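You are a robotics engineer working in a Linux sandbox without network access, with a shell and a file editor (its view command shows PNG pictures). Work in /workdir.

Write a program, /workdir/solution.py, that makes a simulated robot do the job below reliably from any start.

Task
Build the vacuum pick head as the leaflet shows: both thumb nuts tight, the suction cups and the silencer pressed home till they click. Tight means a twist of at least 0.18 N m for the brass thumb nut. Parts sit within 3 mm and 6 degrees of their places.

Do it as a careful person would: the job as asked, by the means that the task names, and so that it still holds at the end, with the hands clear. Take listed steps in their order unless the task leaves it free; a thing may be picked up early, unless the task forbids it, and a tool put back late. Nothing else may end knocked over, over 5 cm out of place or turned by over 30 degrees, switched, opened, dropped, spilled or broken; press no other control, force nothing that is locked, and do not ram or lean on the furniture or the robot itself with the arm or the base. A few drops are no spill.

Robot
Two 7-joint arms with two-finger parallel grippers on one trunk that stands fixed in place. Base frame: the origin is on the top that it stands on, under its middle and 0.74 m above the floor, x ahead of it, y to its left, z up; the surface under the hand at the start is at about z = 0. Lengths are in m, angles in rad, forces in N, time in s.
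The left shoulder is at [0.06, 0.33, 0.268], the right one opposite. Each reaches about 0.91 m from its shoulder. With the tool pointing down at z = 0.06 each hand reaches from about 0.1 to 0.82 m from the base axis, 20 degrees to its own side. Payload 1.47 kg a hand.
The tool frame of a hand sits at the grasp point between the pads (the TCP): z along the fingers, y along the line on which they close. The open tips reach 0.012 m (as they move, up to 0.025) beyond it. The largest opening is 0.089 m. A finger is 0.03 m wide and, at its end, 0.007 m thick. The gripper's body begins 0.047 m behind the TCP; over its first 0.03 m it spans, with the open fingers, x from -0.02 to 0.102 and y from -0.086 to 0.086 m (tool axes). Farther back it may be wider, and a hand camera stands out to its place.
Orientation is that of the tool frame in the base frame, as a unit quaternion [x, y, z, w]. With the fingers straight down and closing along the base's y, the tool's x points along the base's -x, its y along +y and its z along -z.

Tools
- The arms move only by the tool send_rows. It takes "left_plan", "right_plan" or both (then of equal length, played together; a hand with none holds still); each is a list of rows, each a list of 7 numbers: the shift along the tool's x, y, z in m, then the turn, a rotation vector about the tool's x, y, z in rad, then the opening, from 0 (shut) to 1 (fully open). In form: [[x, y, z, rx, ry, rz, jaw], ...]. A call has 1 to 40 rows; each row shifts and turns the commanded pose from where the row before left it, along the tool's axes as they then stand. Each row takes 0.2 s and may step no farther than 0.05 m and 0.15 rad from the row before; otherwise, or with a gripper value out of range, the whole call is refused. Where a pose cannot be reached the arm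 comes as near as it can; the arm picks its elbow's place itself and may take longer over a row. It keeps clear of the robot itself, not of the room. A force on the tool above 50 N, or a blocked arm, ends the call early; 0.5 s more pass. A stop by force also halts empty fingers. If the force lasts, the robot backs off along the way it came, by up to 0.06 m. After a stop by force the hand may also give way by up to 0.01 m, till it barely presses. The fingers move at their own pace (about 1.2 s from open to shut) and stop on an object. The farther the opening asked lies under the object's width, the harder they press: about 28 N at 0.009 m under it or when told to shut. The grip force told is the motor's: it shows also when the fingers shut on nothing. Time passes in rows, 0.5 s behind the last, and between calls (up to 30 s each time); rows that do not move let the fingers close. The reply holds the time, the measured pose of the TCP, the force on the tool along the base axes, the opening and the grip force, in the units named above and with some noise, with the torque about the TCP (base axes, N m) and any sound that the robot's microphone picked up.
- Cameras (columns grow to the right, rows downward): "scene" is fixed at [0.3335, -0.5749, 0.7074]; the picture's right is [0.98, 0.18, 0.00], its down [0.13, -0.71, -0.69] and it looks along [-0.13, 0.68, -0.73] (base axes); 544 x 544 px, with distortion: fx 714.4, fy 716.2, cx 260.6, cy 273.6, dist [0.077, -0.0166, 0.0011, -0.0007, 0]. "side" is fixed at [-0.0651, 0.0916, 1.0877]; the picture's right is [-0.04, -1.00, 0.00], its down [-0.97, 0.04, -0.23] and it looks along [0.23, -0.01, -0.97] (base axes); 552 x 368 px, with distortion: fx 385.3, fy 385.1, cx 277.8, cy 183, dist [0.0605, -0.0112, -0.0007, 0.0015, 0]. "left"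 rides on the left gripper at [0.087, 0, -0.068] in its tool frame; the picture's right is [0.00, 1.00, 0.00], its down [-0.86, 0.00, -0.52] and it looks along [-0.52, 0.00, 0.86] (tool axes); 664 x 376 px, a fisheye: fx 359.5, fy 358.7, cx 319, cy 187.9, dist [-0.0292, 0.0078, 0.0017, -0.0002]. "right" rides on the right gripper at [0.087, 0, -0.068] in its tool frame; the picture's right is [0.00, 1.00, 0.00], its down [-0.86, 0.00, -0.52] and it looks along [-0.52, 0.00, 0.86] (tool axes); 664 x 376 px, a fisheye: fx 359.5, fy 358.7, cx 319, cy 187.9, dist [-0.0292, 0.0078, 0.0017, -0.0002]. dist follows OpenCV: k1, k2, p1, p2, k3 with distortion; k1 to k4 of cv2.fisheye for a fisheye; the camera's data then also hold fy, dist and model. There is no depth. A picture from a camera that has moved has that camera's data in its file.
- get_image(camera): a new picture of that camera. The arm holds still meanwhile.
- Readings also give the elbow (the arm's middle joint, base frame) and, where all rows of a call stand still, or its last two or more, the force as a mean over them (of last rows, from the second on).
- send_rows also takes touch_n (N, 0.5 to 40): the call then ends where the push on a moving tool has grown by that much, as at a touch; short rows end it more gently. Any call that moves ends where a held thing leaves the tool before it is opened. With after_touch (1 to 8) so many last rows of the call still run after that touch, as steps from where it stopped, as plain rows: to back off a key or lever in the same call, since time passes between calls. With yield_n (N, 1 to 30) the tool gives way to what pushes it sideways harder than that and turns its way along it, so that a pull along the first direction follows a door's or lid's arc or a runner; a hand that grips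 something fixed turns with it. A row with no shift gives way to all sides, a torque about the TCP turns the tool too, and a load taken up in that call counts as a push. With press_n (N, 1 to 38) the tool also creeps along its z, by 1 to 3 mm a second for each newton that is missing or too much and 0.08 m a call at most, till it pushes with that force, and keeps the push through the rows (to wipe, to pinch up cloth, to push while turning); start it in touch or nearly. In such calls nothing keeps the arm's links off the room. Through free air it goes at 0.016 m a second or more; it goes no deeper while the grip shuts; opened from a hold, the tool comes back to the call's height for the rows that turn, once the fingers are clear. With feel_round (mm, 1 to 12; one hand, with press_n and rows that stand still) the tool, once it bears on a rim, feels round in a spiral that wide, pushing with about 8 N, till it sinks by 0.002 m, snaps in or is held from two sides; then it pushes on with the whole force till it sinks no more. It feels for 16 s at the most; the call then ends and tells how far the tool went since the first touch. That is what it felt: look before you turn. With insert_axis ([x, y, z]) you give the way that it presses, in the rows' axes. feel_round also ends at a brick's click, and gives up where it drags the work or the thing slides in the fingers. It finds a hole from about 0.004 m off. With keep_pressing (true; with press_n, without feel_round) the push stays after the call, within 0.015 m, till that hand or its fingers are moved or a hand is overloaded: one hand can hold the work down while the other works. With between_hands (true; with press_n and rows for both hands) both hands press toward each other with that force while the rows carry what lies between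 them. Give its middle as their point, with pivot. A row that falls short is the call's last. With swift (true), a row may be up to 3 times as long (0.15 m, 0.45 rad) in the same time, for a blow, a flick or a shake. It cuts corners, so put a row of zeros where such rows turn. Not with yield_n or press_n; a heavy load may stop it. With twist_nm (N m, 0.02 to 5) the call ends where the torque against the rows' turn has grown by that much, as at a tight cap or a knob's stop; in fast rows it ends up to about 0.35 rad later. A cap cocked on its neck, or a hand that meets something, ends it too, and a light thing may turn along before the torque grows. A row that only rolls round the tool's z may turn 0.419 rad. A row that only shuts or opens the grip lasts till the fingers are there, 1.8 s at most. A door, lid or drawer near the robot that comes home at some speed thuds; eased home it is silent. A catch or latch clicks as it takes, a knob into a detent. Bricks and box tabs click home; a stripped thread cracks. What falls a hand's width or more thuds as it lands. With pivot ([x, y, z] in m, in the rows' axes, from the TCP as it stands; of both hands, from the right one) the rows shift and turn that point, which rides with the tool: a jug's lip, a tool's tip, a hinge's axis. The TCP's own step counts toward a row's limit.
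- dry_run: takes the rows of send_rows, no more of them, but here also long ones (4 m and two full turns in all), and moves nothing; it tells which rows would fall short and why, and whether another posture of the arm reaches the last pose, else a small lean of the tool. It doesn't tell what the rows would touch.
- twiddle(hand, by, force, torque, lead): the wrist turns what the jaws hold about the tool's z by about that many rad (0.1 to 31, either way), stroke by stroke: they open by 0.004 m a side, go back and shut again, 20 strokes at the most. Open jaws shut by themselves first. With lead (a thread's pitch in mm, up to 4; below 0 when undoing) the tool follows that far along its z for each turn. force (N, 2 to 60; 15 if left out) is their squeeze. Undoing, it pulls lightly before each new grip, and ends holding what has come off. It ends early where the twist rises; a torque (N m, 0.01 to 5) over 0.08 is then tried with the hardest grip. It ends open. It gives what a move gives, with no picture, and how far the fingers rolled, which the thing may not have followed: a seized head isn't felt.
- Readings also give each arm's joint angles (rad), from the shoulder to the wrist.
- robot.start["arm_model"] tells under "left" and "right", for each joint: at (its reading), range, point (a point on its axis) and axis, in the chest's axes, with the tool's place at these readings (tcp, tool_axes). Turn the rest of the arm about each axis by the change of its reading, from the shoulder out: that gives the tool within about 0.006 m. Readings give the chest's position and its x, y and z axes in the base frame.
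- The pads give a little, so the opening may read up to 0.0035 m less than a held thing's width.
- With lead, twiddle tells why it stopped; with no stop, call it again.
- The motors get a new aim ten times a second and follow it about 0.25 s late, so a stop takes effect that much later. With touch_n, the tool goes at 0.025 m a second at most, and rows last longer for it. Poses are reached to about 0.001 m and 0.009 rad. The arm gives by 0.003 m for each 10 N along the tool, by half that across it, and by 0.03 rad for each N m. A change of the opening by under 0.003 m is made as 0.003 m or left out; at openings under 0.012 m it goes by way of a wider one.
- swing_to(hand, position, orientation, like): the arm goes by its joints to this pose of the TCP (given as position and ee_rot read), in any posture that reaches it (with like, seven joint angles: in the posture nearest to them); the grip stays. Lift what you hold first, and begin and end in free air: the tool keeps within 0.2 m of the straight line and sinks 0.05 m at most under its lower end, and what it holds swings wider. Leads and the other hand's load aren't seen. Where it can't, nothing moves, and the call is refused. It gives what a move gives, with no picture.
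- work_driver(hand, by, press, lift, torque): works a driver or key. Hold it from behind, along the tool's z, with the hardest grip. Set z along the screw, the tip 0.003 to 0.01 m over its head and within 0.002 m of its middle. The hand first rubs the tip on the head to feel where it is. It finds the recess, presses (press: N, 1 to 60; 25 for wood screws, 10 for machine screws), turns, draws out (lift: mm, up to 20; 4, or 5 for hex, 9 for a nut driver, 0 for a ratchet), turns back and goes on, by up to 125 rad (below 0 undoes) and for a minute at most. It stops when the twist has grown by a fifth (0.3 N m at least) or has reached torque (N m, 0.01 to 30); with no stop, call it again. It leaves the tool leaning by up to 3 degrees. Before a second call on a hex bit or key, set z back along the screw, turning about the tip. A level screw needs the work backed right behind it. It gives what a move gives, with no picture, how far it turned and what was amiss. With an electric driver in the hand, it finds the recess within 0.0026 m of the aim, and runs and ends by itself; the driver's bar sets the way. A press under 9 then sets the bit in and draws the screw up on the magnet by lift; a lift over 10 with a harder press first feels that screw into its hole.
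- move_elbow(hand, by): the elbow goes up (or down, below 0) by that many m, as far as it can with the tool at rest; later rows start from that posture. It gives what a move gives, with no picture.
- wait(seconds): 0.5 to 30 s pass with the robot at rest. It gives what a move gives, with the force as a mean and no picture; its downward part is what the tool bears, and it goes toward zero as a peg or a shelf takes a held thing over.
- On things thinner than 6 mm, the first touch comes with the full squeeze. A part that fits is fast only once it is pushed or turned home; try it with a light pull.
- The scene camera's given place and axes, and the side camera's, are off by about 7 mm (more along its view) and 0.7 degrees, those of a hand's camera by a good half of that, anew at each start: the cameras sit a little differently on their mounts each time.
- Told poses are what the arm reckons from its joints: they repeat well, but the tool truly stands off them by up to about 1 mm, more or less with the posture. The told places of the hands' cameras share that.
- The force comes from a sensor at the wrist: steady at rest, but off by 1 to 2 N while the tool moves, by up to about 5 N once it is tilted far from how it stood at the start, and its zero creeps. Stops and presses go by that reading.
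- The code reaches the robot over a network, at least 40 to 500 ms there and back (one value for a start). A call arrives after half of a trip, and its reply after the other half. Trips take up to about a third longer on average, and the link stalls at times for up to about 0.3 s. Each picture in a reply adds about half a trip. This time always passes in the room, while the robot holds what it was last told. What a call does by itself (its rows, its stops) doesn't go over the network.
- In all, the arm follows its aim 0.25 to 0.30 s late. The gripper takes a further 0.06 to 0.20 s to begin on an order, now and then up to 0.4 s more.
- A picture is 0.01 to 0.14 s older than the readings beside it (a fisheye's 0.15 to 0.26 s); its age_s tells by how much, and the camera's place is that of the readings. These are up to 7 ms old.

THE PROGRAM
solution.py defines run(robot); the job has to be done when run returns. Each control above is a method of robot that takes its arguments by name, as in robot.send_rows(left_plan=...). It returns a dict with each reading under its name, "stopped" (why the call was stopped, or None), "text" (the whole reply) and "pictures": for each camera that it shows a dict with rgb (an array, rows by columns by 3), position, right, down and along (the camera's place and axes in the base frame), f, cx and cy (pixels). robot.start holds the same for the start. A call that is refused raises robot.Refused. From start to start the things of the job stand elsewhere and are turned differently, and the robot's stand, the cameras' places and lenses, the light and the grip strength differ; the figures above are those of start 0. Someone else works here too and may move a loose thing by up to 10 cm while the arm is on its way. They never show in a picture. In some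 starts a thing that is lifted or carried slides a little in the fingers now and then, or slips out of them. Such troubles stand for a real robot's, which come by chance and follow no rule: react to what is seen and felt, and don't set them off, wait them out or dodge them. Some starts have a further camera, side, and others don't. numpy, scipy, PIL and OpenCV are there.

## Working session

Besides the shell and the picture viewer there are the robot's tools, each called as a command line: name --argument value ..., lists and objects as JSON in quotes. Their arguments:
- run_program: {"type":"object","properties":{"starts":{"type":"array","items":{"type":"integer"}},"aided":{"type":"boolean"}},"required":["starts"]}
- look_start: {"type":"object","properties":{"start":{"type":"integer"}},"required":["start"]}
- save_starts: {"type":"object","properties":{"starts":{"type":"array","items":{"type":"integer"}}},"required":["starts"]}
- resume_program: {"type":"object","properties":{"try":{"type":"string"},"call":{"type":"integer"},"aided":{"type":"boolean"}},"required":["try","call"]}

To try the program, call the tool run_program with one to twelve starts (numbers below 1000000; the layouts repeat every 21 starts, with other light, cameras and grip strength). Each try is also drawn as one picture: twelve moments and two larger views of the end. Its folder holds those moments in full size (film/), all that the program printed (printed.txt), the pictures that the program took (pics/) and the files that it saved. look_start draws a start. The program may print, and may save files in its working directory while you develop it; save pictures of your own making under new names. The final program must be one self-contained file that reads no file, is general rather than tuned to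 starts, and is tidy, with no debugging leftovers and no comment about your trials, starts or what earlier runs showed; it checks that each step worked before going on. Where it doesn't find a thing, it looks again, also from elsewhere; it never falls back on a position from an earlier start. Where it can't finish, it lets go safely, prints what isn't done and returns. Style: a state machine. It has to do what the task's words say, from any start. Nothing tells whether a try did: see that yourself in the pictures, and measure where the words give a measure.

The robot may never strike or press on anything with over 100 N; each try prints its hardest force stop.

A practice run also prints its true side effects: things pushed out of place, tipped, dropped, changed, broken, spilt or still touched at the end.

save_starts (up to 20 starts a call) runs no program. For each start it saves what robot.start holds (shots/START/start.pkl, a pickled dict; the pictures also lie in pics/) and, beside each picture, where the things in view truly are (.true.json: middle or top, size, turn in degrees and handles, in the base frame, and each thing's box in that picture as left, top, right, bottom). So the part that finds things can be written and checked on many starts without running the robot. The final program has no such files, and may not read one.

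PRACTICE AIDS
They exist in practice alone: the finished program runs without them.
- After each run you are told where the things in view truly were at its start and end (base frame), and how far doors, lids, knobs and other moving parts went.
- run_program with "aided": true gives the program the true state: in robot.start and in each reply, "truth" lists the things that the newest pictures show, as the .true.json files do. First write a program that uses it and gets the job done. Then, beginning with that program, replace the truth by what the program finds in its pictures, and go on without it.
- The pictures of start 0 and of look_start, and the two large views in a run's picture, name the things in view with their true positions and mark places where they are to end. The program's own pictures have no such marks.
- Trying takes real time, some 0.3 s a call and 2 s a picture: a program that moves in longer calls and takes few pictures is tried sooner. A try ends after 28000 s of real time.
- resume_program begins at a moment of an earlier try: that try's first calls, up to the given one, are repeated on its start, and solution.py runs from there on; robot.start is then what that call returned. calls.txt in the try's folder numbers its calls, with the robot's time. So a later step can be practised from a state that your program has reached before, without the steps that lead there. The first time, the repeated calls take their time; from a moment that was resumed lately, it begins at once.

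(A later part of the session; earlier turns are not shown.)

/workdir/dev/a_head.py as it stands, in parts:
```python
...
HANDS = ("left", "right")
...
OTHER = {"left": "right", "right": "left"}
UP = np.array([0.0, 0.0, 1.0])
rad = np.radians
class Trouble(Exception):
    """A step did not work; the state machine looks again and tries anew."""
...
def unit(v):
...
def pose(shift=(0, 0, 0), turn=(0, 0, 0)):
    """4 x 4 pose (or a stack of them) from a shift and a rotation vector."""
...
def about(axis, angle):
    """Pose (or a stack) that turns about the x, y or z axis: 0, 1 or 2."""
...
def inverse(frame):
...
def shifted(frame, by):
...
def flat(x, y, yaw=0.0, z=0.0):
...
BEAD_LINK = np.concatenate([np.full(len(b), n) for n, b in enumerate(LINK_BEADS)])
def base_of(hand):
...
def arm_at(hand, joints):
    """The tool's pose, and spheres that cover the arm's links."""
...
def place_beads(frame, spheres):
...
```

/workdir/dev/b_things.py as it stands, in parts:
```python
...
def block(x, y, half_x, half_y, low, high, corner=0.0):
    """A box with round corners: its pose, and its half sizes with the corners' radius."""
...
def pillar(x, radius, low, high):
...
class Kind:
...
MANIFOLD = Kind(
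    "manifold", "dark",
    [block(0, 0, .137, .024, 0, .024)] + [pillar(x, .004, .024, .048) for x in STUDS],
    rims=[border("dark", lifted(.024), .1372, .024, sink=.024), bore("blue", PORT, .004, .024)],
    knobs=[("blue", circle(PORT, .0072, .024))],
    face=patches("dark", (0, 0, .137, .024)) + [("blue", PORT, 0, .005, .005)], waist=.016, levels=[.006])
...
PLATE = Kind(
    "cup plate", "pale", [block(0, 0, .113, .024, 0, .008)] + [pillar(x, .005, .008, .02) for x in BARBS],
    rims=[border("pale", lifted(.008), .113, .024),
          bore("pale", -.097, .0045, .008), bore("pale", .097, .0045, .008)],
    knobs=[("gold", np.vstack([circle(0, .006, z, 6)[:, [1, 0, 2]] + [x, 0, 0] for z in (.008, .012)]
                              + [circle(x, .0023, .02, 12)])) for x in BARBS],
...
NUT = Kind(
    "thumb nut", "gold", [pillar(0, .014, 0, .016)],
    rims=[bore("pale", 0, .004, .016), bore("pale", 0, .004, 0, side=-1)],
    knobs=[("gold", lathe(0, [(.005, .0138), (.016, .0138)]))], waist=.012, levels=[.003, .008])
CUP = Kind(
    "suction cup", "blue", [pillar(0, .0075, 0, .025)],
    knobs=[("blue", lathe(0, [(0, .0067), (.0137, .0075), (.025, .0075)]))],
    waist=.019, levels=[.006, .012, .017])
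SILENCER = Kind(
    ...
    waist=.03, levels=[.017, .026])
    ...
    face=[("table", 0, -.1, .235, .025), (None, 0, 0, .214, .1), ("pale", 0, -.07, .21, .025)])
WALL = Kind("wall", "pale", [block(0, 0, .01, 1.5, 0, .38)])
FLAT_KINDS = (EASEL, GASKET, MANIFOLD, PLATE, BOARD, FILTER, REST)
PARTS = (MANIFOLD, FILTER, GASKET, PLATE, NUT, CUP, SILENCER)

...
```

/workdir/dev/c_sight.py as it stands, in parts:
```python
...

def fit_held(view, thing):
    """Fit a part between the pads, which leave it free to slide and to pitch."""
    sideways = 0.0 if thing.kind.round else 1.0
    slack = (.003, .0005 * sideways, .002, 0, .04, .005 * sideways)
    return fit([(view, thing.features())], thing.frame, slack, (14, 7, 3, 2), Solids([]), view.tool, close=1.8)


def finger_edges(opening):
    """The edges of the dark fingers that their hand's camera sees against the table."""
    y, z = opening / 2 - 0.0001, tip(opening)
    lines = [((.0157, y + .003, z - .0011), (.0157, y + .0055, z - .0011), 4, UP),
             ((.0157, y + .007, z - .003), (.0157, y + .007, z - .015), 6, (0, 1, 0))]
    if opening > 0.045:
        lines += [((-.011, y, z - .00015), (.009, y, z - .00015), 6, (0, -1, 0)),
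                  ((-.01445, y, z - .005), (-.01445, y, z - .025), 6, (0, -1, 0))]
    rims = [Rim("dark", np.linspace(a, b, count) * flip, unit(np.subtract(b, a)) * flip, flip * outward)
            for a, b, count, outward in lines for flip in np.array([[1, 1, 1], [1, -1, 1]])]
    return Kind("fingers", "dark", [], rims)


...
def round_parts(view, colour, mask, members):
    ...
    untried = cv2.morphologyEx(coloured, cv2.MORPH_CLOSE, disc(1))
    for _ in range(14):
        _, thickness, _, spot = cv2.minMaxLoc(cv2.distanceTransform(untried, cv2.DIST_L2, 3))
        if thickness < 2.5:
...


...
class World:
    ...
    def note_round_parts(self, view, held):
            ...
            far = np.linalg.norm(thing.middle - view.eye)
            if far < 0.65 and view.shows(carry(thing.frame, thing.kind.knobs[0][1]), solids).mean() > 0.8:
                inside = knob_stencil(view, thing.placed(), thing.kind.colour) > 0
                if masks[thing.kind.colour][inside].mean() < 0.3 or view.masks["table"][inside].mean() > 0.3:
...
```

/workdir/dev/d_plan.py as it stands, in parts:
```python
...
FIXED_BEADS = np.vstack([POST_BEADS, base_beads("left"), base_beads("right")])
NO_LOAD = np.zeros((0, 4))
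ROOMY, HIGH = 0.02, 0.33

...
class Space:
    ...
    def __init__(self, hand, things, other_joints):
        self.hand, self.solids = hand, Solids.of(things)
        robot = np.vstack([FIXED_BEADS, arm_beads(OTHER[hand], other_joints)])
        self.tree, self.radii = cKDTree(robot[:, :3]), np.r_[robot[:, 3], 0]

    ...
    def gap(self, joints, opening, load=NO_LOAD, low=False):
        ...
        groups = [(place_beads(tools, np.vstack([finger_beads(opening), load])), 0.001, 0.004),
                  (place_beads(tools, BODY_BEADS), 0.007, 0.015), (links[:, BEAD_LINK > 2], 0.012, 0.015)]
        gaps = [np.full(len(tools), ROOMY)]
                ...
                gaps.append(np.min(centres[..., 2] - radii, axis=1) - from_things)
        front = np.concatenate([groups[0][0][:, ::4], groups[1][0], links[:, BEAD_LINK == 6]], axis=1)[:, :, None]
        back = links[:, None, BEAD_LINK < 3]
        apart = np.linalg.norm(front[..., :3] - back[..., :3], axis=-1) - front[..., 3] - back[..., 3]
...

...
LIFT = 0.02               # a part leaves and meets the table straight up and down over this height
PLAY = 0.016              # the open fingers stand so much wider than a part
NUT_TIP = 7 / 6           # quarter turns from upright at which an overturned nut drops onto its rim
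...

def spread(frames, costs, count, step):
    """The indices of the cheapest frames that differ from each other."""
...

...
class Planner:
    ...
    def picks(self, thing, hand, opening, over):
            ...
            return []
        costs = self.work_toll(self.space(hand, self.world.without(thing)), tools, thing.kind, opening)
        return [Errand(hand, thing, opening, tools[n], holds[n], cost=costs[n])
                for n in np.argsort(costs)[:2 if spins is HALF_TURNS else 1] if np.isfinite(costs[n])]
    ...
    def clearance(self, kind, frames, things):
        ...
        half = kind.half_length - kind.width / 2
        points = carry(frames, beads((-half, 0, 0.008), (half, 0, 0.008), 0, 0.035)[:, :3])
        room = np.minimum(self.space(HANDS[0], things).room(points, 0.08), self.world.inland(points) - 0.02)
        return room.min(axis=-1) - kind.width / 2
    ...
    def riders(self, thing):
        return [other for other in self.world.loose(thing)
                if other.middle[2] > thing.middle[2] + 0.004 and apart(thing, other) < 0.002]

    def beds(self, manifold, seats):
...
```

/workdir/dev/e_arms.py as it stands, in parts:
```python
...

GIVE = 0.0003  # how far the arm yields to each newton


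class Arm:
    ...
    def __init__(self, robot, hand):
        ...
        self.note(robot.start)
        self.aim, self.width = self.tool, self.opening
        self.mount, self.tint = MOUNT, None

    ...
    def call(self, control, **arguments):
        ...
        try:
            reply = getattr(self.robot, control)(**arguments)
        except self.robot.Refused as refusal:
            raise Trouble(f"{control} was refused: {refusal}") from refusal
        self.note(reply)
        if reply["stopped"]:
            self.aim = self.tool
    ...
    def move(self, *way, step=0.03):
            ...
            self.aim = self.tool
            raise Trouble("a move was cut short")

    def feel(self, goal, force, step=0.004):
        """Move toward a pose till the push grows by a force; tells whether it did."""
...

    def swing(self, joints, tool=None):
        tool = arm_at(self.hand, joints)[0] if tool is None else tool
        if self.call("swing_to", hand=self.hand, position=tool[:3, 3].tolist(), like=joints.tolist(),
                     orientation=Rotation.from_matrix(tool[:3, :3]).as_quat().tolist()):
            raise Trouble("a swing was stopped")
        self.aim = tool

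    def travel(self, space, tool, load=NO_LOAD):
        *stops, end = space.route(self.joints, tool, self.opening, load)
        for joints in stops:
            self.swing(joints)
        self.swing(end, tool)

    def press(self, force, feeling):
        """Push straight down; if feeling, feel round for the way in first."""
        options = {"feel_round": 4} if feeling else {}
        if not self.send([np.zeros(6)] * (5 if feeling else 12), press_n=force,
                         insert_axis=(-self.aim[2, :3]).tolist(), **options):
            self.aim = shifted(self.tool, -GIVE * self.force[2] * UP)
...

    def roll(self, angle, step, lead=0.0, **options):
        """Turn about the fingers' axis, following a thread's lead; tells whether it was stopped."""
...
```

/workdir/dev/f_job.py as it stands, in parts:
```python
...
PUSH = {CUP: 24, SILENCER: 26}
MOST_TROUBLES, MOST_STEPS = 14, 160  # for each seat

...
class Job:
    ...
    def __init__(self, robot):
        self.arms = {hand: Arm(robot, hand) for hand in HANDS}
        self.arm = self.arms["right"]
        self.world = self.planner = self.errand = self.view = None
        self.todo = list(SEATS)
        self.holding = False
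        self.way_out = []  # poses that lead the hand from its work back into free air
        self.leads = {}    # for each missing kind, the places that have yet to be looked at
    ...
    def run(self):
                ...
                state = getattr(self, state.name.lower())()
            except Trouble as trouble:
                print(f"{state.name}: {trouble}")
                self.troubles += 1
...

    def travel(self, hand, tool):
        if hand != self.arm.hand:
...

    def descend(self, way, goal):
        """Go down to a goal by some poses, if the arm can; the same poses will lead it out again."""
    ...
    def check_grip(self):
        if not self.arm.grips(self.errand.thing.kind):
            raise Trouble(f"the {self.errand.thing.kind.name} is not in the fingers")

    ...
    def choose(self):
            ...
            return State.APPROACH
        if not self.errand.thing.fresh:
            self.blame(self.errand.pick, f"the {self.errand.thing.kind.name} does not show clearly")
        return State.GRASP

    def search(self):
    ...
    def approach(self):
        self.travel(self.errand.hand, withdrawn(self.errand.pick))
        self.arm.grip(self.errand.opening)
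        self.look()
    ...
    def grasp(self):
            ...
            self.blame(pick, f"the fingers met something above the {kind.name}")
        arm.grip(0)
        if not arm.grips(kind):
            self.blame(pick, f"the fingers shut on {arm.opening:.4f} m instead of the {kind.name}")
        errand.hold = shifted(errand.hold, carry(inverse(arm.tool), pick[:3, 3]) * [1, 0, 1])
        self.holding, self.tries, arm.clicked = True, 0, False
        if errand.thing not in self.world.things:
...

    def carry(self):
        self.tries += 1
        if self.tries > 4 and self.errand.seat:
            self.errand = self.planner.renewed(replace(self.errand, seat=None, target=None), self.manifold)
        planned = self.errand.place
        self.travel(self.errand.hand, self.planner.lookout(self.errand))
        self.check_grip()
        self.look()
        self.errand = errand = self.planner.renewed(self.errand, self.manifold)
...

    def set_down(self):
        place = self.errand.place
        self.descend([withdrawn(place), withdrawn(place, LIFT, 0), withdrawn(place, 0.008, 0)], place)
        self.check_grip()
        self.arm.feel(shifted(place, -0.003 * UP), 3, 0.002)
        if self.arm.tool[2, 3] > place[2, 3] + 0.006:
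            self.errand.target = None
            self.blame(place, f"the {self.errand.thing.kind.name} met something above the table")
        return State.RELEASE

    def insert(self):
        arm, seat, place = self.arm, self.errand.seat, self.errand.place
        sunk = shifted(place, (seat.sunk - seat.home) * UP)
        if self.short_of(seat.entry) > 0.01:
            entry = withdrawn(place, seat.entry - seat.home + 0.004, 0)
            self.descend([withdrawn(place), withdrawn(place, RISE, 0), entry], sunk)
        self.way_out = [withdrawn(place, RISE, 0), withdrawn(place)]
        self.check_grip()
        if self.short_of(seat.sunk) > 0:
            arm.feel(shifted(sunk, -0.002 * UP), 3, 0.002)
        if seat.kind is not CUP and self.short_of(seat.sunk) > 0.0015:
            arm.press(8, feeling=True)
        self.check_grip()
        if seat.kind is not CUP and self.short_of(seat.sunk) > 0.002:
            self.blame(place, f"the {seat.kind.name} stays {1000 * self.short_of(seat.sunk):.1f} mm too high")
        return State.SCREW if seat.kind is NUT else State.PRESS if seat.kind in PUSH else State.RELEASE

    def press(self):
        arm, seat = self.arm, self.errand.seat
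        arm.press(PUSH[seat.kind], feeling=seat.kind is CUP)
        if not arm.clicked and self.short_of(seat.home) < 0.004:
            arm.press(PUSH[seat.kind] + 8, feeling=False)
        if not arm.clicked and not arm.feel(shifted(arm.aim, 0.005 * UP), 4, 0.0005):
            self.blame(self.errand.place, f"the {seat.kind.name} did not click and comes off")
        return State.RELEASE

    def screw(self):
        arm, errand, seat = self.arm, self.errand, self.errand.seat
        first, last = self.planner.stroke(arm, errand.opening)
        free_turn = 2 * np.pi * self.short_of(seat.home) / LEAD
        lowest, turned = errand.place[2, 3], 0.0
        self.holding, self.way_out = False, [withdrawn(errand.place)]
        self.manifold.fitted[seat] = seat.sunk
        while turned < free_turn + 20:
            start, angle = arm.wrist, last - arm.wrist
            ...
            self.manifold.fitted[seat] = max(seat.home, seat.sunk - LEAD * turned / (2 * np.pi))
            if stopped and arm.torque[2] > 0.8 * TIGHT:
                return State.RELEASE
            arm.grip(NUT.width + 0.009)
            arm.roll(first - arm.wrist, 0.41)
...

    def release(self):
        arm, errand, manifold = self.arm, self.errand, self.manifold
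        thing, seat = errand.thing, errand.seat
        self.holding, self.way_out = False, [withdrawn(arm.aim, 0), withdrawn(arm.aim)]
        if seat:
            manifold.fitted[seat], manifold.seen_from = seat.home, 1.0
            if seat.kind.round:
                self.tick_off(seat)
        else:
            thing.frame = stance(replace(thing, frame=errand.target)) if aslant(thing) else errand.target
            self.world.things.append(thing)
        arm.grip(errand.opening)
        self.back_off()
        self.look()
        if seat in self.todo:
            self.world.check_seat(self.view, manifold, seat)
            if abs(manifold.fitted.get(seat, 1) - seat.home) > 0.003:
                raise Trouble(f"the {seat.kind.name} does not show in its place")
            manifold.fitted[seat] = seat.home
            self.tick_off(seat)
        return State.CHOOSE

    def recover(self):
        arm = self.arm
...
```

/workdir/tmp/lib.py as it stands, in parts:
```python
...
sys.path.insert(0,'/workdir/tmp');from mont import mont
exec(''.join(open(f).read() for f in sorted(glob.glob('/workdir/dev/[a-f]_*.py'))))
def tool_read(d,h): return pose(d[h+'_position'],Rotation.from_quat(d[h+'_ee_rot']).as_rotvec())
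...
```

```bash
cd /workdir && cp -r dev dev_bak_0400 && python - <<'EOF'
import re
def sub(path, old, new, count=1):
    s=open(path).read()
    assert s.count(old)>=1, (path, old)
    assert count!=1 or s.count(old)==1, (path, old, s.count(old))
    open(path,'w').write(s.replace(old,new))

# --- things
sub('dev/b_things.py','''WALL = Kind("wall", "pale", [block(0, 0, .01, 1.5, 0, .38)])
''','''WALL = Kind("wall", "pale", [block(0, 0, .01, 1.5, 0, .38)])
COLUMN = Kind("arm's base", "pale", [pillar(0, .081, .036, .1), pillar(0, .071, .1, .17)])
''')

# --- plan
sub('dev/d_plan.py','''NO_LOAD = np.zeros((0, 4))
''','''COLUMNS = [Thing(COLUMN, flat(*base_of(hand))) for hand in HANDS]
NO_LOAD = np.zeros((0, 4))
''')
sub('dev/d_plan.py','''        self.hand, self.solids = hand, Solids.of(things)
        robot = np.vstack([FIXED_BEADS, arm_beads(OTHER[hand], other_joints)])
''','''        self.hand, self.solids = hand, Solids.of(things + COLUMNS)
        robot = np.vstack([FIXED_BEADS, arm_beads(OTHER[hand], other_joints) + [0, 0, 0, 0.012]])
''')
sub('dev/d_plan.py','''(links[:, BEAD_LINK > 2], 0.012, 0.015)]''','''(links[:, BEAD_LINK > 2], 0.022, 0.022)]''')
sub('dev/d_plan.py','''        front = np.concatenate([groups[0][0][:, ::4], groups[1][0], links[:, BEAD_LINK == 6]], axis=1)[:, :, None]
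''','''        ends = groups[0][0][:, ::4] + [0, 0, 0, 0.013]
        front = np.concatenate([ends, groups[1][0], links[:, BEAD_LINK == 6]], axis=1)[:, :, None]
''')
sub('dev/d_plan.py','''def spread(frames''','''def escape(thing):
    """The shift that brings a thing out from under the bulge of an arm's base."""
    spheres = place_beads(thing.frame, thing.beads())
    away = spheres[:, :2] - base_of("left" if thing.middle[1] > 0 else "right")
    lacking = COLUMN.width / 2 + 0.008 + spheres[:, 3] - np.linalg.norm(away, axis=1)
    return np.r_[unit(away[np.argmax(lacking)]) * max(lacking.max(), 0), 0]


def spread(frames''')
sub('dev/d_plan.py','''        costs = self.work_toll(self.space(hand, self.world.without(thing)), tools, thing.kind, opening)
        return [Errand''','''        space = self.space(hand, self.world.without(thing))
        costs = self.work_toll(space, tools, thing.kind, opening)
        live = np.isfinite(costs)
        if live.any() and np.linalg.norm(thing.middle[:2] - base_of(hand)) < 0.3:
            clear, load = shifted(tools[live], escape(thing)), place_beads(holds[0], thing.beads())
            costs[live] = np.max([costs[live], self.toll(space, clear, thing.kind.width, [(SKIM, 0), (LIFT, 0)]),
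                                  self.toll(space, clear, thing.kind.width, [(RISE, BACK)], load)], axis=0)
        return [Errand''')
sub('dev/d_plan.py','''PLAY = 0.016  ''','''SKIM = 0.004              # and is drawn out from under something at this one
PLAY = 0.016  ''')
sub('dev/d_plan.py','''        points = carry(frames, beads((-half, 0, 0.008), (half, 0, 0.008), 0, 0.035)[:, :3])
''','''        points = carry(frames, np.vstack([beads((-half, 0, z), (half, 0, z), 0, 0.035)[:, :3] for z in (0.008, 0.04)]))
''')
sub('dev/d_plan.py','''        return [other for other in self.world.loose(thing)
                if other.middle[2] > thing.middle[2] + 0.004 and apart(thing, other) < 0.002]
''','''        """The parts that lie on a thing, or in its way out."""
        drawn = replace(thing, frame=shifted(thing.frame, escape(thing)))
        return [other for other in self.world.loose(thing)
                if (other.middle[2] > thing.middle[2] + 0.004 and apart(thing, other) < 0.002)
                or apart(drawn, other) < min(apart(thing, other), 0) - 0.002]
''')

# --- arms
s=open('dev/e_arms.py').read()
s=s.replace('''GIVE = 0.0003  # how far the arm yields to each newton
''','''GIVE = np.array([0.00012, 0.00012, 0.00035])  # a little less than the arm yields to each newton
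''')
s=s.replace('''        self.aim, self.width = self.tool, self.opening
''','''        self.aim, self.width, self.free_force = self.tool, self.opening, self.force
''')
s=s.replace('''        try:
            reply = getattr(self.robot, control)(**arguments)
        except self.robot.Refused as refusal:
            raise Trouble(f"{control} was refused: {refusal}") from refusal
''','''        reply = getattr(self.robot, control)(**arguments)
''')
s=s.replace('''            raise Trouble("a move was cut short")
''','''            raise Trouble("a move was cut short")
        self.free_force = self.force
''')
a=s.index('    def swing('); b=s.index('    def travel(')
s=s[:a]+'''    def swing(self, joints, tool=None):
        """Go by the joints to a posture; if that is refused, in two halves, and the last bit by rows."""
        tool = arm_at(self.hand, joints)[0] if tool is None else tool
        try:
            if self.call("swing_to", hand=self.hand, position=tool[:3, 3].tolist(), like=joints.tolist(),
                         orientation=Rotation.from_matrix(tool[:3, :3]).as_quat().tolist()):
                raise Trouble("a swing was stopped")
            self.aim = tool
        except self.robot.Refused:
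            if np.abs(joints - self.joints).max() > 0.3 and halvings:
                self.swing((self.joints + joints) / 2, halvings=halvings - 1)
                self.swing(joints, tool, halvings - 1)
            elif np.abs(joints - self.joints).max() < 0.4 and self.reaches([tool]):
                self.move(tool)
            else:
                raise Trouble("a swing was refused") from None

'''.replace('tool=None):','tool=None, halvings=4):')+s[b:]
a=s.index('    def press('); b=s.index('    def roll(')
s=s[:a]+'''    def bear(self, push, leash=0.02):
        """Push straight down with a force, or pull, and give way to all side forces.

        It ends at a click, or where the tool has gone as far as the leash; tells whether the force was reached.
        """
        start, clicked = self.tool, self.clicked
        for _ in range(10):
            excess = self.force - self.free_force - push * UP
            if np.abs(excess).max() < 1.0 + 0.03 * push:
                return True
            if self.clicked != clicked or distance(self.tool, start) > leash:
                break
            step = GIVE * excess
            goal = shifted(self.aim, step * min(0.004 / np.linalg.norm(step), 1))
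            rows, self.aim = self.rows([goal], 0.0021), goal
            if self.send(rows):
                break
        return False

    def feel_round(self, push):
        """Feel round for the way in, pushing straight down."""
        self.send([np.zeros(6)] * 5, press_n=push, feel_round=4, insert_axis=(-self.aim[2, :3]).tolist())

'''+s[b:]
open('dev/e_arms.py','w').write(s)
EOF
python tmp/tr.py 012 3 0 2000 | grep -n -i -B3 -A12 "feel_round" | sed -n 1,140p | cut -c1-260
```

```text
136-208.5 INSERT
137-211.2 rows l 6 [0.3397 -0.2043 .0790] [0.8,0.1,-1.6] -.04 .0479 
138-213.2 rows l 14 {touch_n: 3} [0.3398 -0.2048 .0709] [0.7,-0.5,-1.9] -.04 .0479  TOUCH6 
139:231.4 rows l 5 {press_n: 8,feel_round: 4} [0.3313 -0.2021 .0535] [7.2,-0.8,5.2] -0.39 .0479  {the left tool went since the first touch: [-.0093,.0028,-.0047]}
140-232.4 rows l 1 [0.3305 -0.2010 .0534] [6.7,-1.1,2.2] -0.21 .0479 
141-232.4 RELEASE
142-232.4 off cup plate over the studs [3.9,-9.2,0.2]
143-235.4 rows l 1 [0.3301 -0.2019 .0536] [0.6,0.3,0.4] -.05 .0642 
144-237.2 rows l 4 [0.3246 -0.1921 0.1346] [0.4,0.2,0.6] -.02 .0642 
145-238.4 picture 20
146-238.4 CHOOSE
147-238.4 errand left thumb nut att 0 -> thumb nut 1 tight cost 1.2 open .044 lean 0 [0.3450 .0266 .0319] [0.3310 -0.2964 .0357] cpu 0.3
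148-238.4 APPROACH
149-241.6 swing_to l 0 [0.3453 .0269 0.1171] [0.1,0.2,0.5] .01 .0642 
150-242.9 rows l 1 [0.3453 .0268 0.1170] [0.2,0.2,0.2] .01 .0437 
151-244.2 picture 21
--
281-474.6 rows l 5 [0.3299 -0.2494 .0880] [.0,-0.1,0.4] .03 .0141 
282-476.2 rows l 7 {touch_n: 3} [0.3300 -0.2490 .0826] [-0.1,0.1,0.8] .03 .0141  TOUCH4 
283-476.2 PRESS
284:479.1 rows l 5 {press_n: 24,feel_round: 4} [0.3300 -0.2487 .0756] [0.3,-0.4,0.1] .03 .0148  stopped in row 5 (left hand): it sank and bears again,or is held from two sides; the commanded pose is now th {the left tool went since the first touch: [-.0001,.00
285-479.1 RELEASE
286-479.1 off suction cup 1 clicked home [-0.4,0.5,0.4]
287-480.5 rows l 1 [0.3300 -0.2487 .0755] [.0,-0.1,0.2] .03 .0304 
288-482.1 rows l 4 [0.3301 -0.2487 0.1604] [0.2,-0.3,.0] .03 .0304 
289-483.3 picture 29
290-483.3 CHOOSE
291-483.3 errand left suction cup att 0 -> suction cup 2 clicked home cost 1.4 open .031 lean -15 [.0191 -0.1470 .0331] [0.3302 -0.2238 .0400] cpu 0.2
292-483.3 APPROACH
293-486.7 swing_to l 0 [0.2502 -.0787 0.2303] [0.2,-0.2,0.1] .02 .0304 
294-489.1 swing_to l 0 [.0206 -0.1183 0.1867] [-0.2,.0,-0.1] .03 .0304 
295-491.2 swing_to l 0 [.0161 -0.1572 0.1176] [-0.4,-0.2,-0.2] .02 .0304 
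296-492.4 picture 30
--
323-518.4 rows l 5 [0.3307 -0.2278 .0859] [-0.5,-0.3,-0.1] .01 .0144 
324-520.1 rows l 7 {touch_n: 3} [0.3303 -0.2278 .0804] [-0.8,.0,0.3] .02 .0144  TOUCH5 
325-520.1 PRESS
326:522.9 rows l 5 {press_n: 24,feel_round: 4} [0.3302 -0.2274 .0734] [-1.0,-0.8,0.2] .02 .0148  stopped in row 5 (left hand): it sank and bears again,or is held from two sides; the commanded pose is now th {the left tool went since the first touch: [.0,.0006,
327-522.9 RELEASE
328-522.9 off suction cup 2 clicked home [-0.1,0.4,0.3]
329-524.2 rows l 1 [0.3302 -0.2274 .0733] [-0.7,-0.1,.0] .01 .0315 
330-525.9 rows l 4 [0.3304 -0.2373 0.1566] [-0.8,-0.1,-0.5] .01 .0312 
331-527.1 picture 34
332-527.1 CHOOSE
333-527.1 errand left suction cup att 0 -> suction cup 3 clicked home cost 1.9 open .031 lean -15 [.0308 .0991 .0331] [0.3302 -0.1988 .0398] cpu 0.7
334-527.1 APPROACH
335-531.5 swing_to l 0 [.0412 .0994 0.1876] [-0.3,-0.4,0.6] .01 .0315 
336-532.8 swing_to l 0 [.0411 .0991 0.1171] [-0.3,-0.3,0.7] .02 .0312 
337-534.0 picture 35
338-534.0 CHOOSE
--
350-549.4 rows l 5 [0.3297 -0.1935 .0852] [0.2,-0.6,0.6] .0 .0144 
351-551.7 rows l 7 {touch_n: 3} [0.3297 -0.1938 .0748] [0.6,.0,1.2] -.01 .0148  TOUCH7 
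352-551.7 PRESS
353:559.8 rows l 5 {press_n: 24,feel_round: 4} [0.3264 -0.1906 .0732] [1.2,-1.5,.0] .02 .0148  stopped in row 5 (left hand): it sank and bears again,or is held from two sides; the commanded pose is now th {the left tool went since the first touch: [-.0034,.003
354-559.8 RELEASE
355-559.8 off suction cup 3 clicked home [3.2,-3.3,-0.3]
356-561.2 rows l 1 [0.3263 -0.1906 .0731] [0.4,-0.1,0.7] -.01 .0315 
357-562.7 rows l 4 [0.3257 -0.1786 0.1563] [0.6,-0.4,0.6] -.01 .0312 
358-563.9 picture 37
359-563.9 CHOOSE
360-563.9 errand left suction cup att 0 -> suction cup 4 clicked home cost 2.2 open .031 lean -15 [.0065 0.1797 .0331] [0.3264 -0.1705 .0398] cpu 0.8
361-563.9 APPROACH
362-569.4 swing_to l 0 [.0036 0.1700 0.3301] [-0.5,-0.1,-0.1] .02 .0315 
363-570.8 swing_to l 0 [.0040 0.1693 0.1866] [-0.4,-0.1,-0.5] .04 .0315 
364-572.1 swing_to l 0 [.0042 0.1697 0.1168] [-0.6,0.3,-0.2] .02 .0315 
365-573.3 picture 38
--
379-590.7 rows l 5 [0.3267 -0.1735 .0862] [-0.6,-0.2,-0.3] .02 .0148 
380-592.5 rows l 7 {touch_n: 3} [0.3266 -0.1744 .0798] [-1.0,-1.3,-1.0] .03 .0152  TOUCH6 
381-592.5 PRESS
382:610.3 rows l 5 {press_n: 24,feel_round: 4} [0.3248 -0.1739 .0744] [-9.7,10.6,11.2] .06 .0152  {the left tool went since the first touch: [-.002,.0005,-.0004]}
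383-611.2 rows l 1 [0.3249 -0.1739 .0748] [-8.1,8.4,5.9] .06 .0152 
384-614.4 rows l 12 {press_n: 32} [0.3250 -0.1780 .0707] [-13.6,15.2,30.5] 0.11 .0152 
385-615.4 rows l 1 [0.3250 -0.1778 .0709] [-9.4,6.9,14.1] 0.11 .0152 
386-618.4 rows l 11 {touch_n: 4} [0.3250 -0.1778 .0711] [-7.2,2.5,6.2] .09 .0152 
387-618.4 TROUBLE PRESS the suction cup did not click and comes off
388-618.4 RECOVER
389-621.1 rows l 4 [0.3294 -0.1824 0.1503] [-0.6,-0.4,-0.3] .02 .0144 
390-621.1 CARRY
391-625.4 swing_to l 0 [0.3273 -0.1571 0.1575] [0.4,-0.3,0.3] .01 .0144 
392-626.6 picture 40
393-626.6 INSERT
394-629.3 rows l 5 [0.3262 -0.1603 .0856] [0.4,-0.1,0.4] .01 .0144 
395-631.3 rows l 7 {touch_n: 3} [0.3266 -0.1609 .0787] [0.4,.0,1.3] .01 .0144  TOUCH6 
396-631.3 PRESS
397:639.9 rows l 5 {press_n: 24,feel_round: 4} [0.3264 -0.1656 .0704] [0.2,0.4,1.7] .01 .0144  stopped in row 5 (left hand): it sank and bears again,or is held from two sides; the commanded pose is now th {the left tool went since the first touch: [-.0003,-.00
398-643.1 rows l 12 {press_n: 32} [0.3269 -0.1665 .0696] [-8.7,16.5,32.8] -0.24 .0144 
399-644.0 rows l 1 [0.3266 -0.1665 .0698] [-3.4,5.9,15.5] -0.11 .0144 
400-646.8 rows l 10 {touch_n: 4} [0.3265 -0.1665 .0698] [-0.8,0.6,6.7] -.05 .0144 
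401-646.8 TROUBLE PRESS the suction cup did not click and comes off
402-646.8 RECOVER
403-650.5 rows l 4 [0.3266 -0.1507 0.1486] [0.5,-0.4,-10.3] .0 .0144 
404-650.5 TROUBLE RECOVER a move was cut short
405-650.5 RECOVER
406-651.7 CARRY
407-652.7 swing_to l 0 [0.3265 -0.1512 0.1577] [0.4,-0.2,-10.5] .01 .0144 
408-654.0 picture 41
409-654.0 TROUBLE CARRY the manifold does not show clearly
```

```bash
cd /workdir && cat > tmp/ed.py <<'EOF'
def sub(path, old, new):
    s=open(path).read()
    assert s.count(old)==1, (path, old, s.count(old))
    open(path,'w').write(s.replace(old,new))
def between(path, start, end, new):
    s=open(path).read()
    assert s.count(start)==1,(start,s.count(start))
    a=s.index(start); b=s.index(end,a+1)
    open(path,'w').write(s[:a]+new+s[b:])
A,B,C,D,E,F=['/workdir/dev/'+n for n in 'a_head.py b_things.py c_sight.py d_plan.py e_arms.py f_job.py'.split()]
EOF
python - <<'EOF'
import sys; sys.path.insert(0,'tmp')
from ed import *
sub(E,'def bear(self, push, leash=0.02):','def bear(self, push, leash=0.03):')
sub(E,'''        for _ in range(10):
            excess''','''        for _ in range(14):
            excess''')
sub(E,'''            if np.abs(excess).max() < 1.0 + 0.03 * push:''','''            if np.all(np.abs(excess) < np.array([2, 2, 1]) * (1 + 0.03 * push)):''')

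sub(F,'''        self.arms = {hand: Arm(robot, hand) for hand in HANDS}
''','''        self.mishaps = (Trouble, robot.Refused)
        self.arms = {hand: Arm(robot, hand) for hand in HANDS}
''')
sub(F,'''        self.holding = False
        self.way_out = []  #''','''        self.holding = self.retaken = False
        self.way_out = []  #''')
sub(F,'''            except Trouble as trouble:
''','''            except self.mishaps as trouble:
''')
between(F,'    def travel(self, hand, tool):','    def descend(','''    def travel(self, hand, tool, goal=None):
        """Bring a hand to a pose; if it doesn't get there, the goal that this was for takes the blame."""
        if hand != self.arm.hand:
            self.travel(self.arm.hand, parked(self.arm.hand))
            self.arm = self.planner.arm = self.arms[hand]
        load = place_beads(self.errand.hold, self.errand.thing.beads()) if self.holding else NO_LOAD
        try:
            self.arm.travel(self.planner.space(hand, self.world.things), tool, load)
        except Trouble as trouble:
            self.check_grip()
            self.blame(tool if goal is None else goal, trouble)
        self.check_grip()

''')
sub(F,'''        if not self.arm.grips(self.errand.thing.kind):
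            raise''','''        if self.holding and not self.arm.grips(self.errand.thing.kind):
            raise''')
sub(F,'''        if not self.errand.thing.fresh:
''','''        if not self.errand.thing.fresh:
            if self.errand.thing in self.world.of_kind(NUT, CUP, SILENCER) and self.troubles % 2:
                self.world.lose(self.errand.thing)
''')
sub(F,'''        self.travel(self.errand.hand, withdrawn(self.errand.pick))
''','''        self.travel(self.errand.hand, withdrawn(self.errand.pick), self.errand.pick)
''')
between(F,'''        self.holding, self.tries, arm.clicked = True, 0, False''','    def carry(self):','''        self.holding, self.retaken = True, errand.thing not in self.world.things
        self.tries, arm.clicked = 0, False
        if self.retaken:
            height = self.manifold.fitted.pop(errand.seat)
            errand.target = shifted(arm.aim @ errand.hold, (errand.seat.home - height) * UP)
            return State.INSERT
        self.world.things.remove(errand.thing)
        clear = shifted(pick, escape(errand.thing))
        self.way_out = [withdrawn(pick, SKIM, 0), withdrawn(clear, SKIM, 0)] * (distance(pick, clear) > 0)
        self.way_out += [withdrawn(clear, RISE if pick[2, 3] > 0.05 else LIFT, 0), withdrawn(clear)]
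        self.back_off()
        self.check_grip()
        return State.CARRY

''')
sub(F,'''        self.tries += 1
        if self.tries > 4''','''        self.tries, self.retaken = self.tries + 1, False
        if self.tries > 4''')
sub(F,'''        self.travel(self.errand.hand, self.planner.lookout(self.errand))
        self.check_grip()
''','''        self.travel(self.errand.hand, self.planner.lookout(self.errand), planned)
''')
between(F,'    def set_down(self):','    def screw(self):','''    def set_down(self):
        arm, place = self.arm, self.errand.place
        self.descend([withdrawn(place), withdrawn(place, LIFT, 0)], place)
        self.check_grip()
        if arm.feel(shifted(place, -0.003 * UP), 3, 0.003) and arm.tool[2, 3] > place[2, 3] + 0.002:
            arm.bear(3 + WEIGHT.get(self.errand.thing.kind, 0), leash=arm.tool[2, 3] - place[2, 3])
        if arm.tool[2, 3] > place[2, 3] + 0.008:
            self.errand.target = None
            self.blame(place, f"the {self.errand.thing.kind.name} met something above the table")
        return State.RELEASE

    def insert(self):
        arm, seat, place = self.arm, self.errand.seat, self.errand.place
        sunk = shifted(place, (seat.sunk - seat.home) * UP)
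        if not self.retaken:
            entry = withdrawn(place, seat.entry - seat.home + 0.007, 0)
            self.descend([withdrawn(place), withdrawn(place, RISE, 0), entry], sunk)
        self.way_out = [withdrawn(place, RISE, 0), withdrawn(place)]
        self.check_grip()
        if self.short_of(seat.sunk) > 0:
            arm.feel(shifted(sunk, -0.002 * UP), 3, 0.002)
        if self.short_of(seat.sunk) > 0.002:
            arm.bear(8)
            if self.short_of(seat.sunk) > 0.003:
                arm.feel_round(PUSH.get(seat.kind, 8))
            arm.bear(0)
        self.check_grip()
        if self.short_of(seat.sunk) < 0.003:
            return State.SCREW if seat.kind is NUT else State.PRESS if seat.kind in PUSH else State.RELEASE
        if self.short_of(seat.entry) > -0.003:
            self.tries += 1
            self.blame(place, f"the {seat.kind.name} does not find its way in")
        return State.RELEASE

    def press(self):
        arm, seat = self.arm, self.errand.seat
        for more in (0, 9):
            if not arm.clicked:
                arm.bear(PUSH[seat.kind] + more)
        arm.bear(0)
        if self.retaken and not arm.clicked:
            if not arm.bear(-4, leash=0.003):
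                self.blame(self.errand.place, f"the {seat.kind.name} does not click and comes off")
            arm.bear(0)
        if arm.clicked or self.retaken:
            self.tick_off(seat)
        return State.RELEASE

''')
sub(F,'''        self.holding, self.way_out = False, [withdrawn(errand.place)]
        self.manifold.fitted[seat] = seat.sunk
''','''        self.holding, self.way_out = False, [withdrawn(errand.place)]
        self.manifold.fitted[seat] = seat.sunk
''')
sub(F,'''            if stopped and arm.torque[2] > 0.8 * TIGHT:
''','''            if stopped and arm.torque[2] > 0.8 * TIGHT:
                self.tick_off(seat)
''')
sub(F,'''            arm.grip(0)
            self.check_grip()
        raise''','''            arm.grip(0)
            if not arm.grips(NUT):
                break
        raise''')
between(F,'    def release(self):','    def recover(self):','''    def release(self):
        arm, errand, manifold = self.arm, self.errand, self.manifold
        thing, seat = errand.thing, errand.seat
        self.holding, self.way_out = False, [withdrawn(arm.aim, 0), withdrawn(arm.aim)]
        if seat:
            manifold.fitted[seat] = seat.home + (seat in self.todo) * max(self.short_of(seat.home), 0)
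            manifold.seen_from = 1.0
        else:
            thing.frame = stance(replace(thing, frame=errand.target)) if aslant(thing) else errand.target
            self.world.things.append(thing)
        arm.grip(errand.opening)
        self.back_off()
        self.look()
        if seat in self.todo:
            self.world.check_seat(self.view, manifold, seat)
            if seat.kind.round or abs(manifold.fitted.get(seat, 1) - seat.home) > 0.003:
                raise Trouble(f"the {seat.kind.name} is not home")
            manifold.fitted[seat] = seat.home
            self.tick_off(seat)
        return State.CHOOSE

''')
sub(F,'''MOST_TROUBLES,''' + ''' MOST_STEPS = 14''','''WEIGHT = {MANIFOLD: 6.6, PLATE: 2.4}
MOST_TROUBLES, MOST_STEPS = 14''')

# sight
between(C,'def fit_held(view, thing):','def finger_edges','''def fit_held(view, thing):
    """Fit a part between the pads, which leave it free to slide down and to pitch."""
    sideways = 0.0 if thing.kind.round else 1.0
    slack = (.0015, .0005 * sideways, .004, 0, .04, .005 * sideways)
    hinge = shifted(about(2, np.arctan2(-view.tool[0, 1], view.tool[1, 1])), view.tool[:3, 3])

    def best_from(drops, pitches):
        starts = [hinge @ pose(-drop * UP, (0, pitch, 0)) @ inverse(hinge) @ thing.frame
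                  for drop in drops for pitch in pitches]
        return max((fit([(view, thing.features())], start, slack, (10, 6, 3, 2), Solids([]), hinge, close=1.8)
                    for start in starts), key=lambda found: found.quality - 15 * distance(found.frame, thing.frame))

    found = best_from((0, 0.004), (0,))
    return found if found.quality > 0.75 or thing.kind.round else best_from((0, 0.004), rad([0, 4, -4, 8, -8, 14, -14]))


''')
sub(C,'''            if far < 0.65 and view.shows(carry(thing.frame, thing.kind.knobs[0][1]), solids).mean() > 0.8:
''','''            skin = carry(thing.frame, thing.kind.knobs[0][1])
            if far < 0.65 and view.shows(skin + 0.012 * unit(view.eye - skin), solids).mean() > 0.8:
''')
EOF
cat tmp/t33.py; cat tmp/lib.py | head -80; cat tmp/t21.py
```

```text
# held part: prior hold / fitted hold against truth, in the tool frame (mm)
from lib import *
for a in sys.argv[2:]:
    L=load(int(sys.argv[1]),a);o=[]
    for i,l in enumerate(L):
        sn=l['before']
        if not(sn and sn['held'] and l['truth'] and l.get('after') and l['after']['held']): continue
        k=KINDS[sn['held']['kind']];T=tool_read(l['read'],l['cam'])
        c=[t for t in l['truth'] if NAMES.get(t['name']) is k]
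        if not c: continue
        def err(h):
            F=T@h;t=min(c,key=lambda t:np.linalg.norm(F[:3,3]-t['centre']));m=carry(F,(0,0,{MANIFOLD:.024,PLATE:.01}.get(k,k.top/2)))
            return (T[:3,:3].T@(t['centre']-m)*1e3).round(1).tolist(),round(t['tilt']-np.degrees(np.arccos(F[2,2])))
        b,tb=err(sn['hold']);f,tf=err(l['after']['hold'])
        o.append(f"{i}{k.name[:3]}{b}{tb or ''}>{[f[0],f[2]]}{tf or ''}".replace(' ',''))
    print(a,*o)
import pickle,sys,time,glob,os
sys.path.insert(0,'/workdir/tmp');from mont import mont
exec(''.join(open(f).read() for f in sorted(glob.glob('/workdir/dev/[a-f]_*.py'))))
def tool_read(d,h): return pose(d[h+'_position'],Rotation.from_quat(d[h+'_ee_rot']).as_rotvec())
def rbeads(d,h):
    o=OTHER[h];T,b=arm_at(o,d[o+'_joint angles']);own=arm_at(h,d[h+'_joint angles'])[1][BEAD_LINK<3]
    return np.vstack([POST_BEADS,base_beads('left'),base_beads('right'),b,own,place_beads(T,BODY_BEADS)])
def view_of(l,mounts=None,cols=None):
    h=l['cam'];d=l['read'];v=View(l['pic'],tool_read(d,h),d[h+'_opening'],rbeads(d,h),MOUNT if mounts is None else mounts[h],cols[h] if cols else table_colour([l['pic']]));v.hand=h;v.raw=l['pic']['rgb'];return v
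def survey_log(s): return pickle.load(open(glob.glob(f'/workdir/runs/0[01][09]_start{s}/log.pkl')[0],'rb'))
def colours_of(L): return {h:table_colour([l['pic'] for l in L if l['cam']==h]) for h in HANDS if any(l['cam']==h for l in L)}
PAL={'table':(0,90,0),'blue':(255,80,0),'gold':(0,220,255),'red':(0,0,255),'pale':(255,255,255),'dark':(120,0,120)}
def classes(v):
    im=np.full(v.raw.shape,60,np.uint8)
    for c in PAL: im[v.masks[c]>0]=PAL[c]
    im[np.isfinite(v.cover)]//=2
    return im
def draw(v,members,im=None,K=1,col=(255,0,255)):
    if im is None: im=cv2.resize(v.raw[...,::-1],None,fx=K,fy=K,interpolation=cv2.INTER_CUBIC)
    for kind,F in members:
        p,n,c=v.outline(kind,F);ok=v.shows(p,Solids([]))
        for u in v.project(p[ok]) if ok.any() else []: cv2.circle(im,tuple(np.round((u+.5)*K-.5).astype(int)),K//2,col,-1)
    return im
NAMES={'vacuum manifold':MANIFOLD,'sintered filter':FILTER,'hard gasket':GASKET,'cup plate':PLATE,'brass thumb nut':NUT,'suction cup':CUP,'plug-in silencer':SILENCER,'peg board':BOARD,'plate rest':REST,'pick head leaflet':EASEL}
def truth_of(L):
    T={}
    for l in L:
        for t in l['truth'] or []:
            if t['name'] in NAMES: T[(t['name'],tuple(np.round(t['centre'][:2],2)))]=t
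    return list(T.values())
def compare(things,T,tol=.004):
    out=[];left=list(things);errs=[]
    for t in T:
        k=NAMES[t['name']];c=np.array(t['centre'])
        mid=lambda x:carry(x.frame,(0,0,t['size'][2]/2 if not k.round else k.top/2))
        cand=[x for x in left if x.kind is k and np.linalg.norm(mid(x)-c)<.03]
        if not cand: out.append(f"MISS {k.name}{c.tolist()}");continue
        x=min(cand,key=lambda x:np.linalg.norm(mid(x)-c));left.remove(x);e=mid(x)-c;errs.append((k,e))
        per=360 if k in(MANIFOLD,EASEL) else 180
        dy=0 if k.round else (np.degrees(yaw_of(x.frame))-t['yaw']+per/2)%per-per/2
        dt=np.degrees(np.arccos(np.clip(x.frame[2,2],-1,1)))-t['tilt']
        if np.linalg.norm(e)>tol or abs(dy)>2 or abs(dt)>5: out.append(f"{k.name} e{(e*1e3).round().astype(int).tolist()} y{dy:.0f} t{dt:.0f}/{t['tilt']}")
    out+=[f"EXTRA {x.kind.name}{x.middle.round(3).tolist()}" for x in left]
    return out,errs
KINDS={k.name:k for k in NAMES.values()}
def load(run,s):
    L=pickle.load(open(f'/workdir/runs/{run:03d}_start{s}/log.pkl','rb'))
    return L
def dec(l):
    if 'rgb' not in l['pic']: l['pic']['rgb']=cv2.imdecode(l['pic']['png'],1)
    return l
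def unpack(t): return Thing(KINDS[t['kind']],t['frame'].copy(),t['seen_from'],t['fresh'],{SEATS[i]:z for i,z in t['fitted'].items()})
def world_of(sn):
    w=World.__new__(World);w.things=[unpack(t) for t in sn['things']];w.missing=[unpack(t) for t in sn['missing']];w.edges=sn['edges'];w.lost_at={};return w
def first_snap(L): return next(l['before'] for l in L if l['before'])
def view_at(L,i):
    sn=L[i]['before'] or first_snap(L);return view_of(dec(L[i]),sn['mounts'],sn['tints'])
def shown(L,i,which='after',K=1,crop=None):
    v=view_at(L,i);sn=L[i].get(which) or L[i]['before'] or first_snap(L);w=world_of(sn)
    im=draw(v,[m for t in w.things if not t.fresh for m in t.placed()],K=K,col=(255,0,255))
    im=draw(v,[m for t in w.things if t.fresh for m in t.placed()],im,K=K,col=(255,255,0))
    if sn['held']: im=draw(v,unpack(sn['held']).placed(),im,K=K,col=(0,255,255))
    if crop: im=im[crop[1]*K:crop[3]*K,crop[0]*K:crop[2]*K]
    im=np.ascontiguousarray(im);cv2.putText(im,str(i),(3,14),0,.5,(255,255,255),1);return im
def sheet(ims,cols=2,out='/workdir/tmp/m.png'):
    h=max(i.shape[0] for i in ims);w=max(i.shape[1] for i in ims);rows=-(-len(ims)//cols)
    o=np.zeros((rows*h,cols*w,3),np.uint8)
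    for n,i in enumerate(ims): o[n//cols*h:n//cols*h+i.shape[0],n%cols*w:n%cols*w+i.shape[1]]=i
    cv2.imwrite(out,o)
def brief(t): return f"{t.kind.name[:8]}{(t.middle*1e3).round().astype(int).tolist()}{'*' if t.fresh else ''}"+(f"a{attitude(t)}" if attitude(t) else '')
class FA: pass
def planner_at(L,i,which='after'):
    l=L[i];w=world_of(l[which]);a=FA();a.hand=l['cam'];a.joints=np.array(l['read'][a.hand+'_joint angles']);a.tool=tool_read(l['read'],a.hand)
    p=Planner(w,a);return p,w,a
def parts_gap(space,q,opening,load=NO_LOAD):
    tools,links=arm_at(space.hand,q);out={}
    o=OTHER[space.hand];ob=arm_beads(o,posture(o,parked(o))[0])
    mine={'fing':place_beads(tools,finger_beads(opening)),'body':place_beads(tools,BODY_BEADS),**{f'L{n}':links[:,BEAD_LINK==n] for n in range(2,7)}}
    if len(load): mine['load']=place_beads(tools,load)
    theirs={'post':POST_BEADS[None],'other':ob[None],**{f'own{n}':links[:,BEAD_LINK==n] for n in range(0,4)}}
exec(open('tmp/lib.py').read())
W={**pickle.load(open('tmp/w0.pkl','rb')),**pickle.load(open('tmp/w1.pkl','rb'))}
K={k.name:k for k in NAMES.values()}
class A: pass
def MOD(w):
    m=os.environ.get('MOD')
    if m:
        k,q=K[m.split(':')[0]],int(m.split(':')[1]);t=w.of_kind(k)[0];t.frame=flat(*t.middle[:2],1.0)@resting(k,q)
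def world_of(s):
    w=World.__new__(World);w.edges=W[s]['edges'];w.missing=[];w.lost_at={};w.things=[Thing(K[n],f,d) for n,f,d in W[s]['things']];return w
def drawmap(w,title,marks=()):
    S=370;im=np.full((330,660,3),(70,110,70),np.uint8);P=lambda p:(int(330-p[1]*S),int(250-p[0]*S))
    yy,xx=np.mgrid[:330,:660];im[w.inland(np.dstack([(250-yy)/S,(330-xx)/S]))<0]=40
    for y in(0.33,-0.33): cv2.circle(im,P((0.06,y)),int(0.063*S),(230,230,230),-1)
    col={FILTER:(200,230,240),GASKET:(0,0,255),PLATE:(160,160,160),NUT:(0,140,200),CUP:(255,100,0),SILENCER:(0,255,255),EASEL:(255,200,255),BOARD:(255,255,255),REST:(200,200,100),MANIFOLD:(0,0,0)}
    for t in sorted(w.things,key=lambda t:t.middle[2]):
        for pl,(hx,hy,hz,c) in t.kind.solids[:3 if t.kind is REST else 1]:
            cv2.fillPoly(im,[np.array([P(p) for p in carry(t.frame@pl,[(hx,hy,0),(hx,-hy,0),(-hx,-hy,0),(-hx,hy,0)])])],col[t.kind])
    for a,b,k in marks:
        cv2.arrowedLine(im,P(a[:3,3]),P(b[:3,3]),(255,0,255),1,tipLength=.05)
        if not k.round: cv2.polylines(im,[np.array([P(p) for p in carry(b,np.array([(1,1,0),(1,-1,0),(-1,-1,0),(-1,1,0)])*[k.half_length,k.width/2,0])])],True,col[k],2)
    cv2.putText(im,title,(5,15),0,.5,(255,255,255),1);return im
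def sim(s,verbose=False):
    w=world_of(s);MOD(w);p=Planner(w,None);arms={h:A() for h in HANDS}
    for h,a in arms.items(): a.hand=h;a.tool=parked(h);a.joints=posture(h,a.tool)[0]
    a=p.arm=arms[W[s]['hand']];a.joints=np.array(W[s]['joints']);a.tool=arm_at(a.hand,a.joints)[0]
    out=[];sw=0;marks=[];t0=time.time();man=w.of_kind(MANIFOLD)[0];w0=world_of(s)
    def go(a,T,op,load=NO_LOAD,gone=()):
        nonlocal sw
        way=p.space(a.hand,w.without(*gone)).route(a.joints,T,op,load);sw+=len(way);a.joints=way[-1];a.tool=T
    try:
        for n in range(30):
            todo=[x for x in SEATS if x not in man.fitted]
            if not todo: break
            if not w.of_kind(todo[0].kind): out.append('NO '+todo[0].kind.name);man.fitted[todo[0]]=todo[0].home;continue
            t=time.time();e=p.bedding(man,todo) or p.toward(todo[0],man);t=time.time()-t
            if e.hand!=p.arm.hand: go(p.arm,parked(p.arm.hand),.03);p.arm=arms[e.hand]
            a=p.arm;go(a,withdrawn(e.pick),e.opening)
            go(a,withdrawn(e.place),e.thing.kind.width,place_beads(e.hold,e.thing.beads()),[e.thing])
            l=np.degrees(np.arcsin(e.pick[2,0]))
            out.append(f"{e.hand[0].upper()}{e.thing.kind.name.split()[-1][:3]}{'' if e.seat else '*'}{'' if abs(l)<3 else '@%.0f'%l}{'n' if e.opening-e.thing.kind.width<.01 else ''}"+(f":{e.cost:.0f}" if e.cost>4.5 else ''))
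            if verbose: print(out[-1],e.cost,e.pick[:3,3].round(3),e.target[:3,3].round(3),round(t,2))
            if e.seat: w.things.remove(e.thing);man.fitted[e.seat]=e.seat.home
            else: marks.append((e.thing.frame,e.target,e.thing.kind));e.thing.frame=e.target;e.thing.frame=stance(e.thing) if aslant(e.thing) else flat(*e.thing.middle[:2],yaw_of(e.target@about(1,-np.pi/2)))@resting(NUT,1) if e.thing.kind is NUT and attitude(e.thing)==1 else e.target
    except Trouble as t: out.append('TROUBLE '+str(t))
    print(s%21,f'{time.time()-t0:.0f}s n={len(out)} sw={sw}',' '.join(out));return drawmap(w0,str(s%21),marks)
if __name__=='__main__':
    S=[int(a)+21 for a in sys.argv[2:]];ims=[sim(s,len(S)==1) for s in S];mont(ims,sys.argv[1],3)
```

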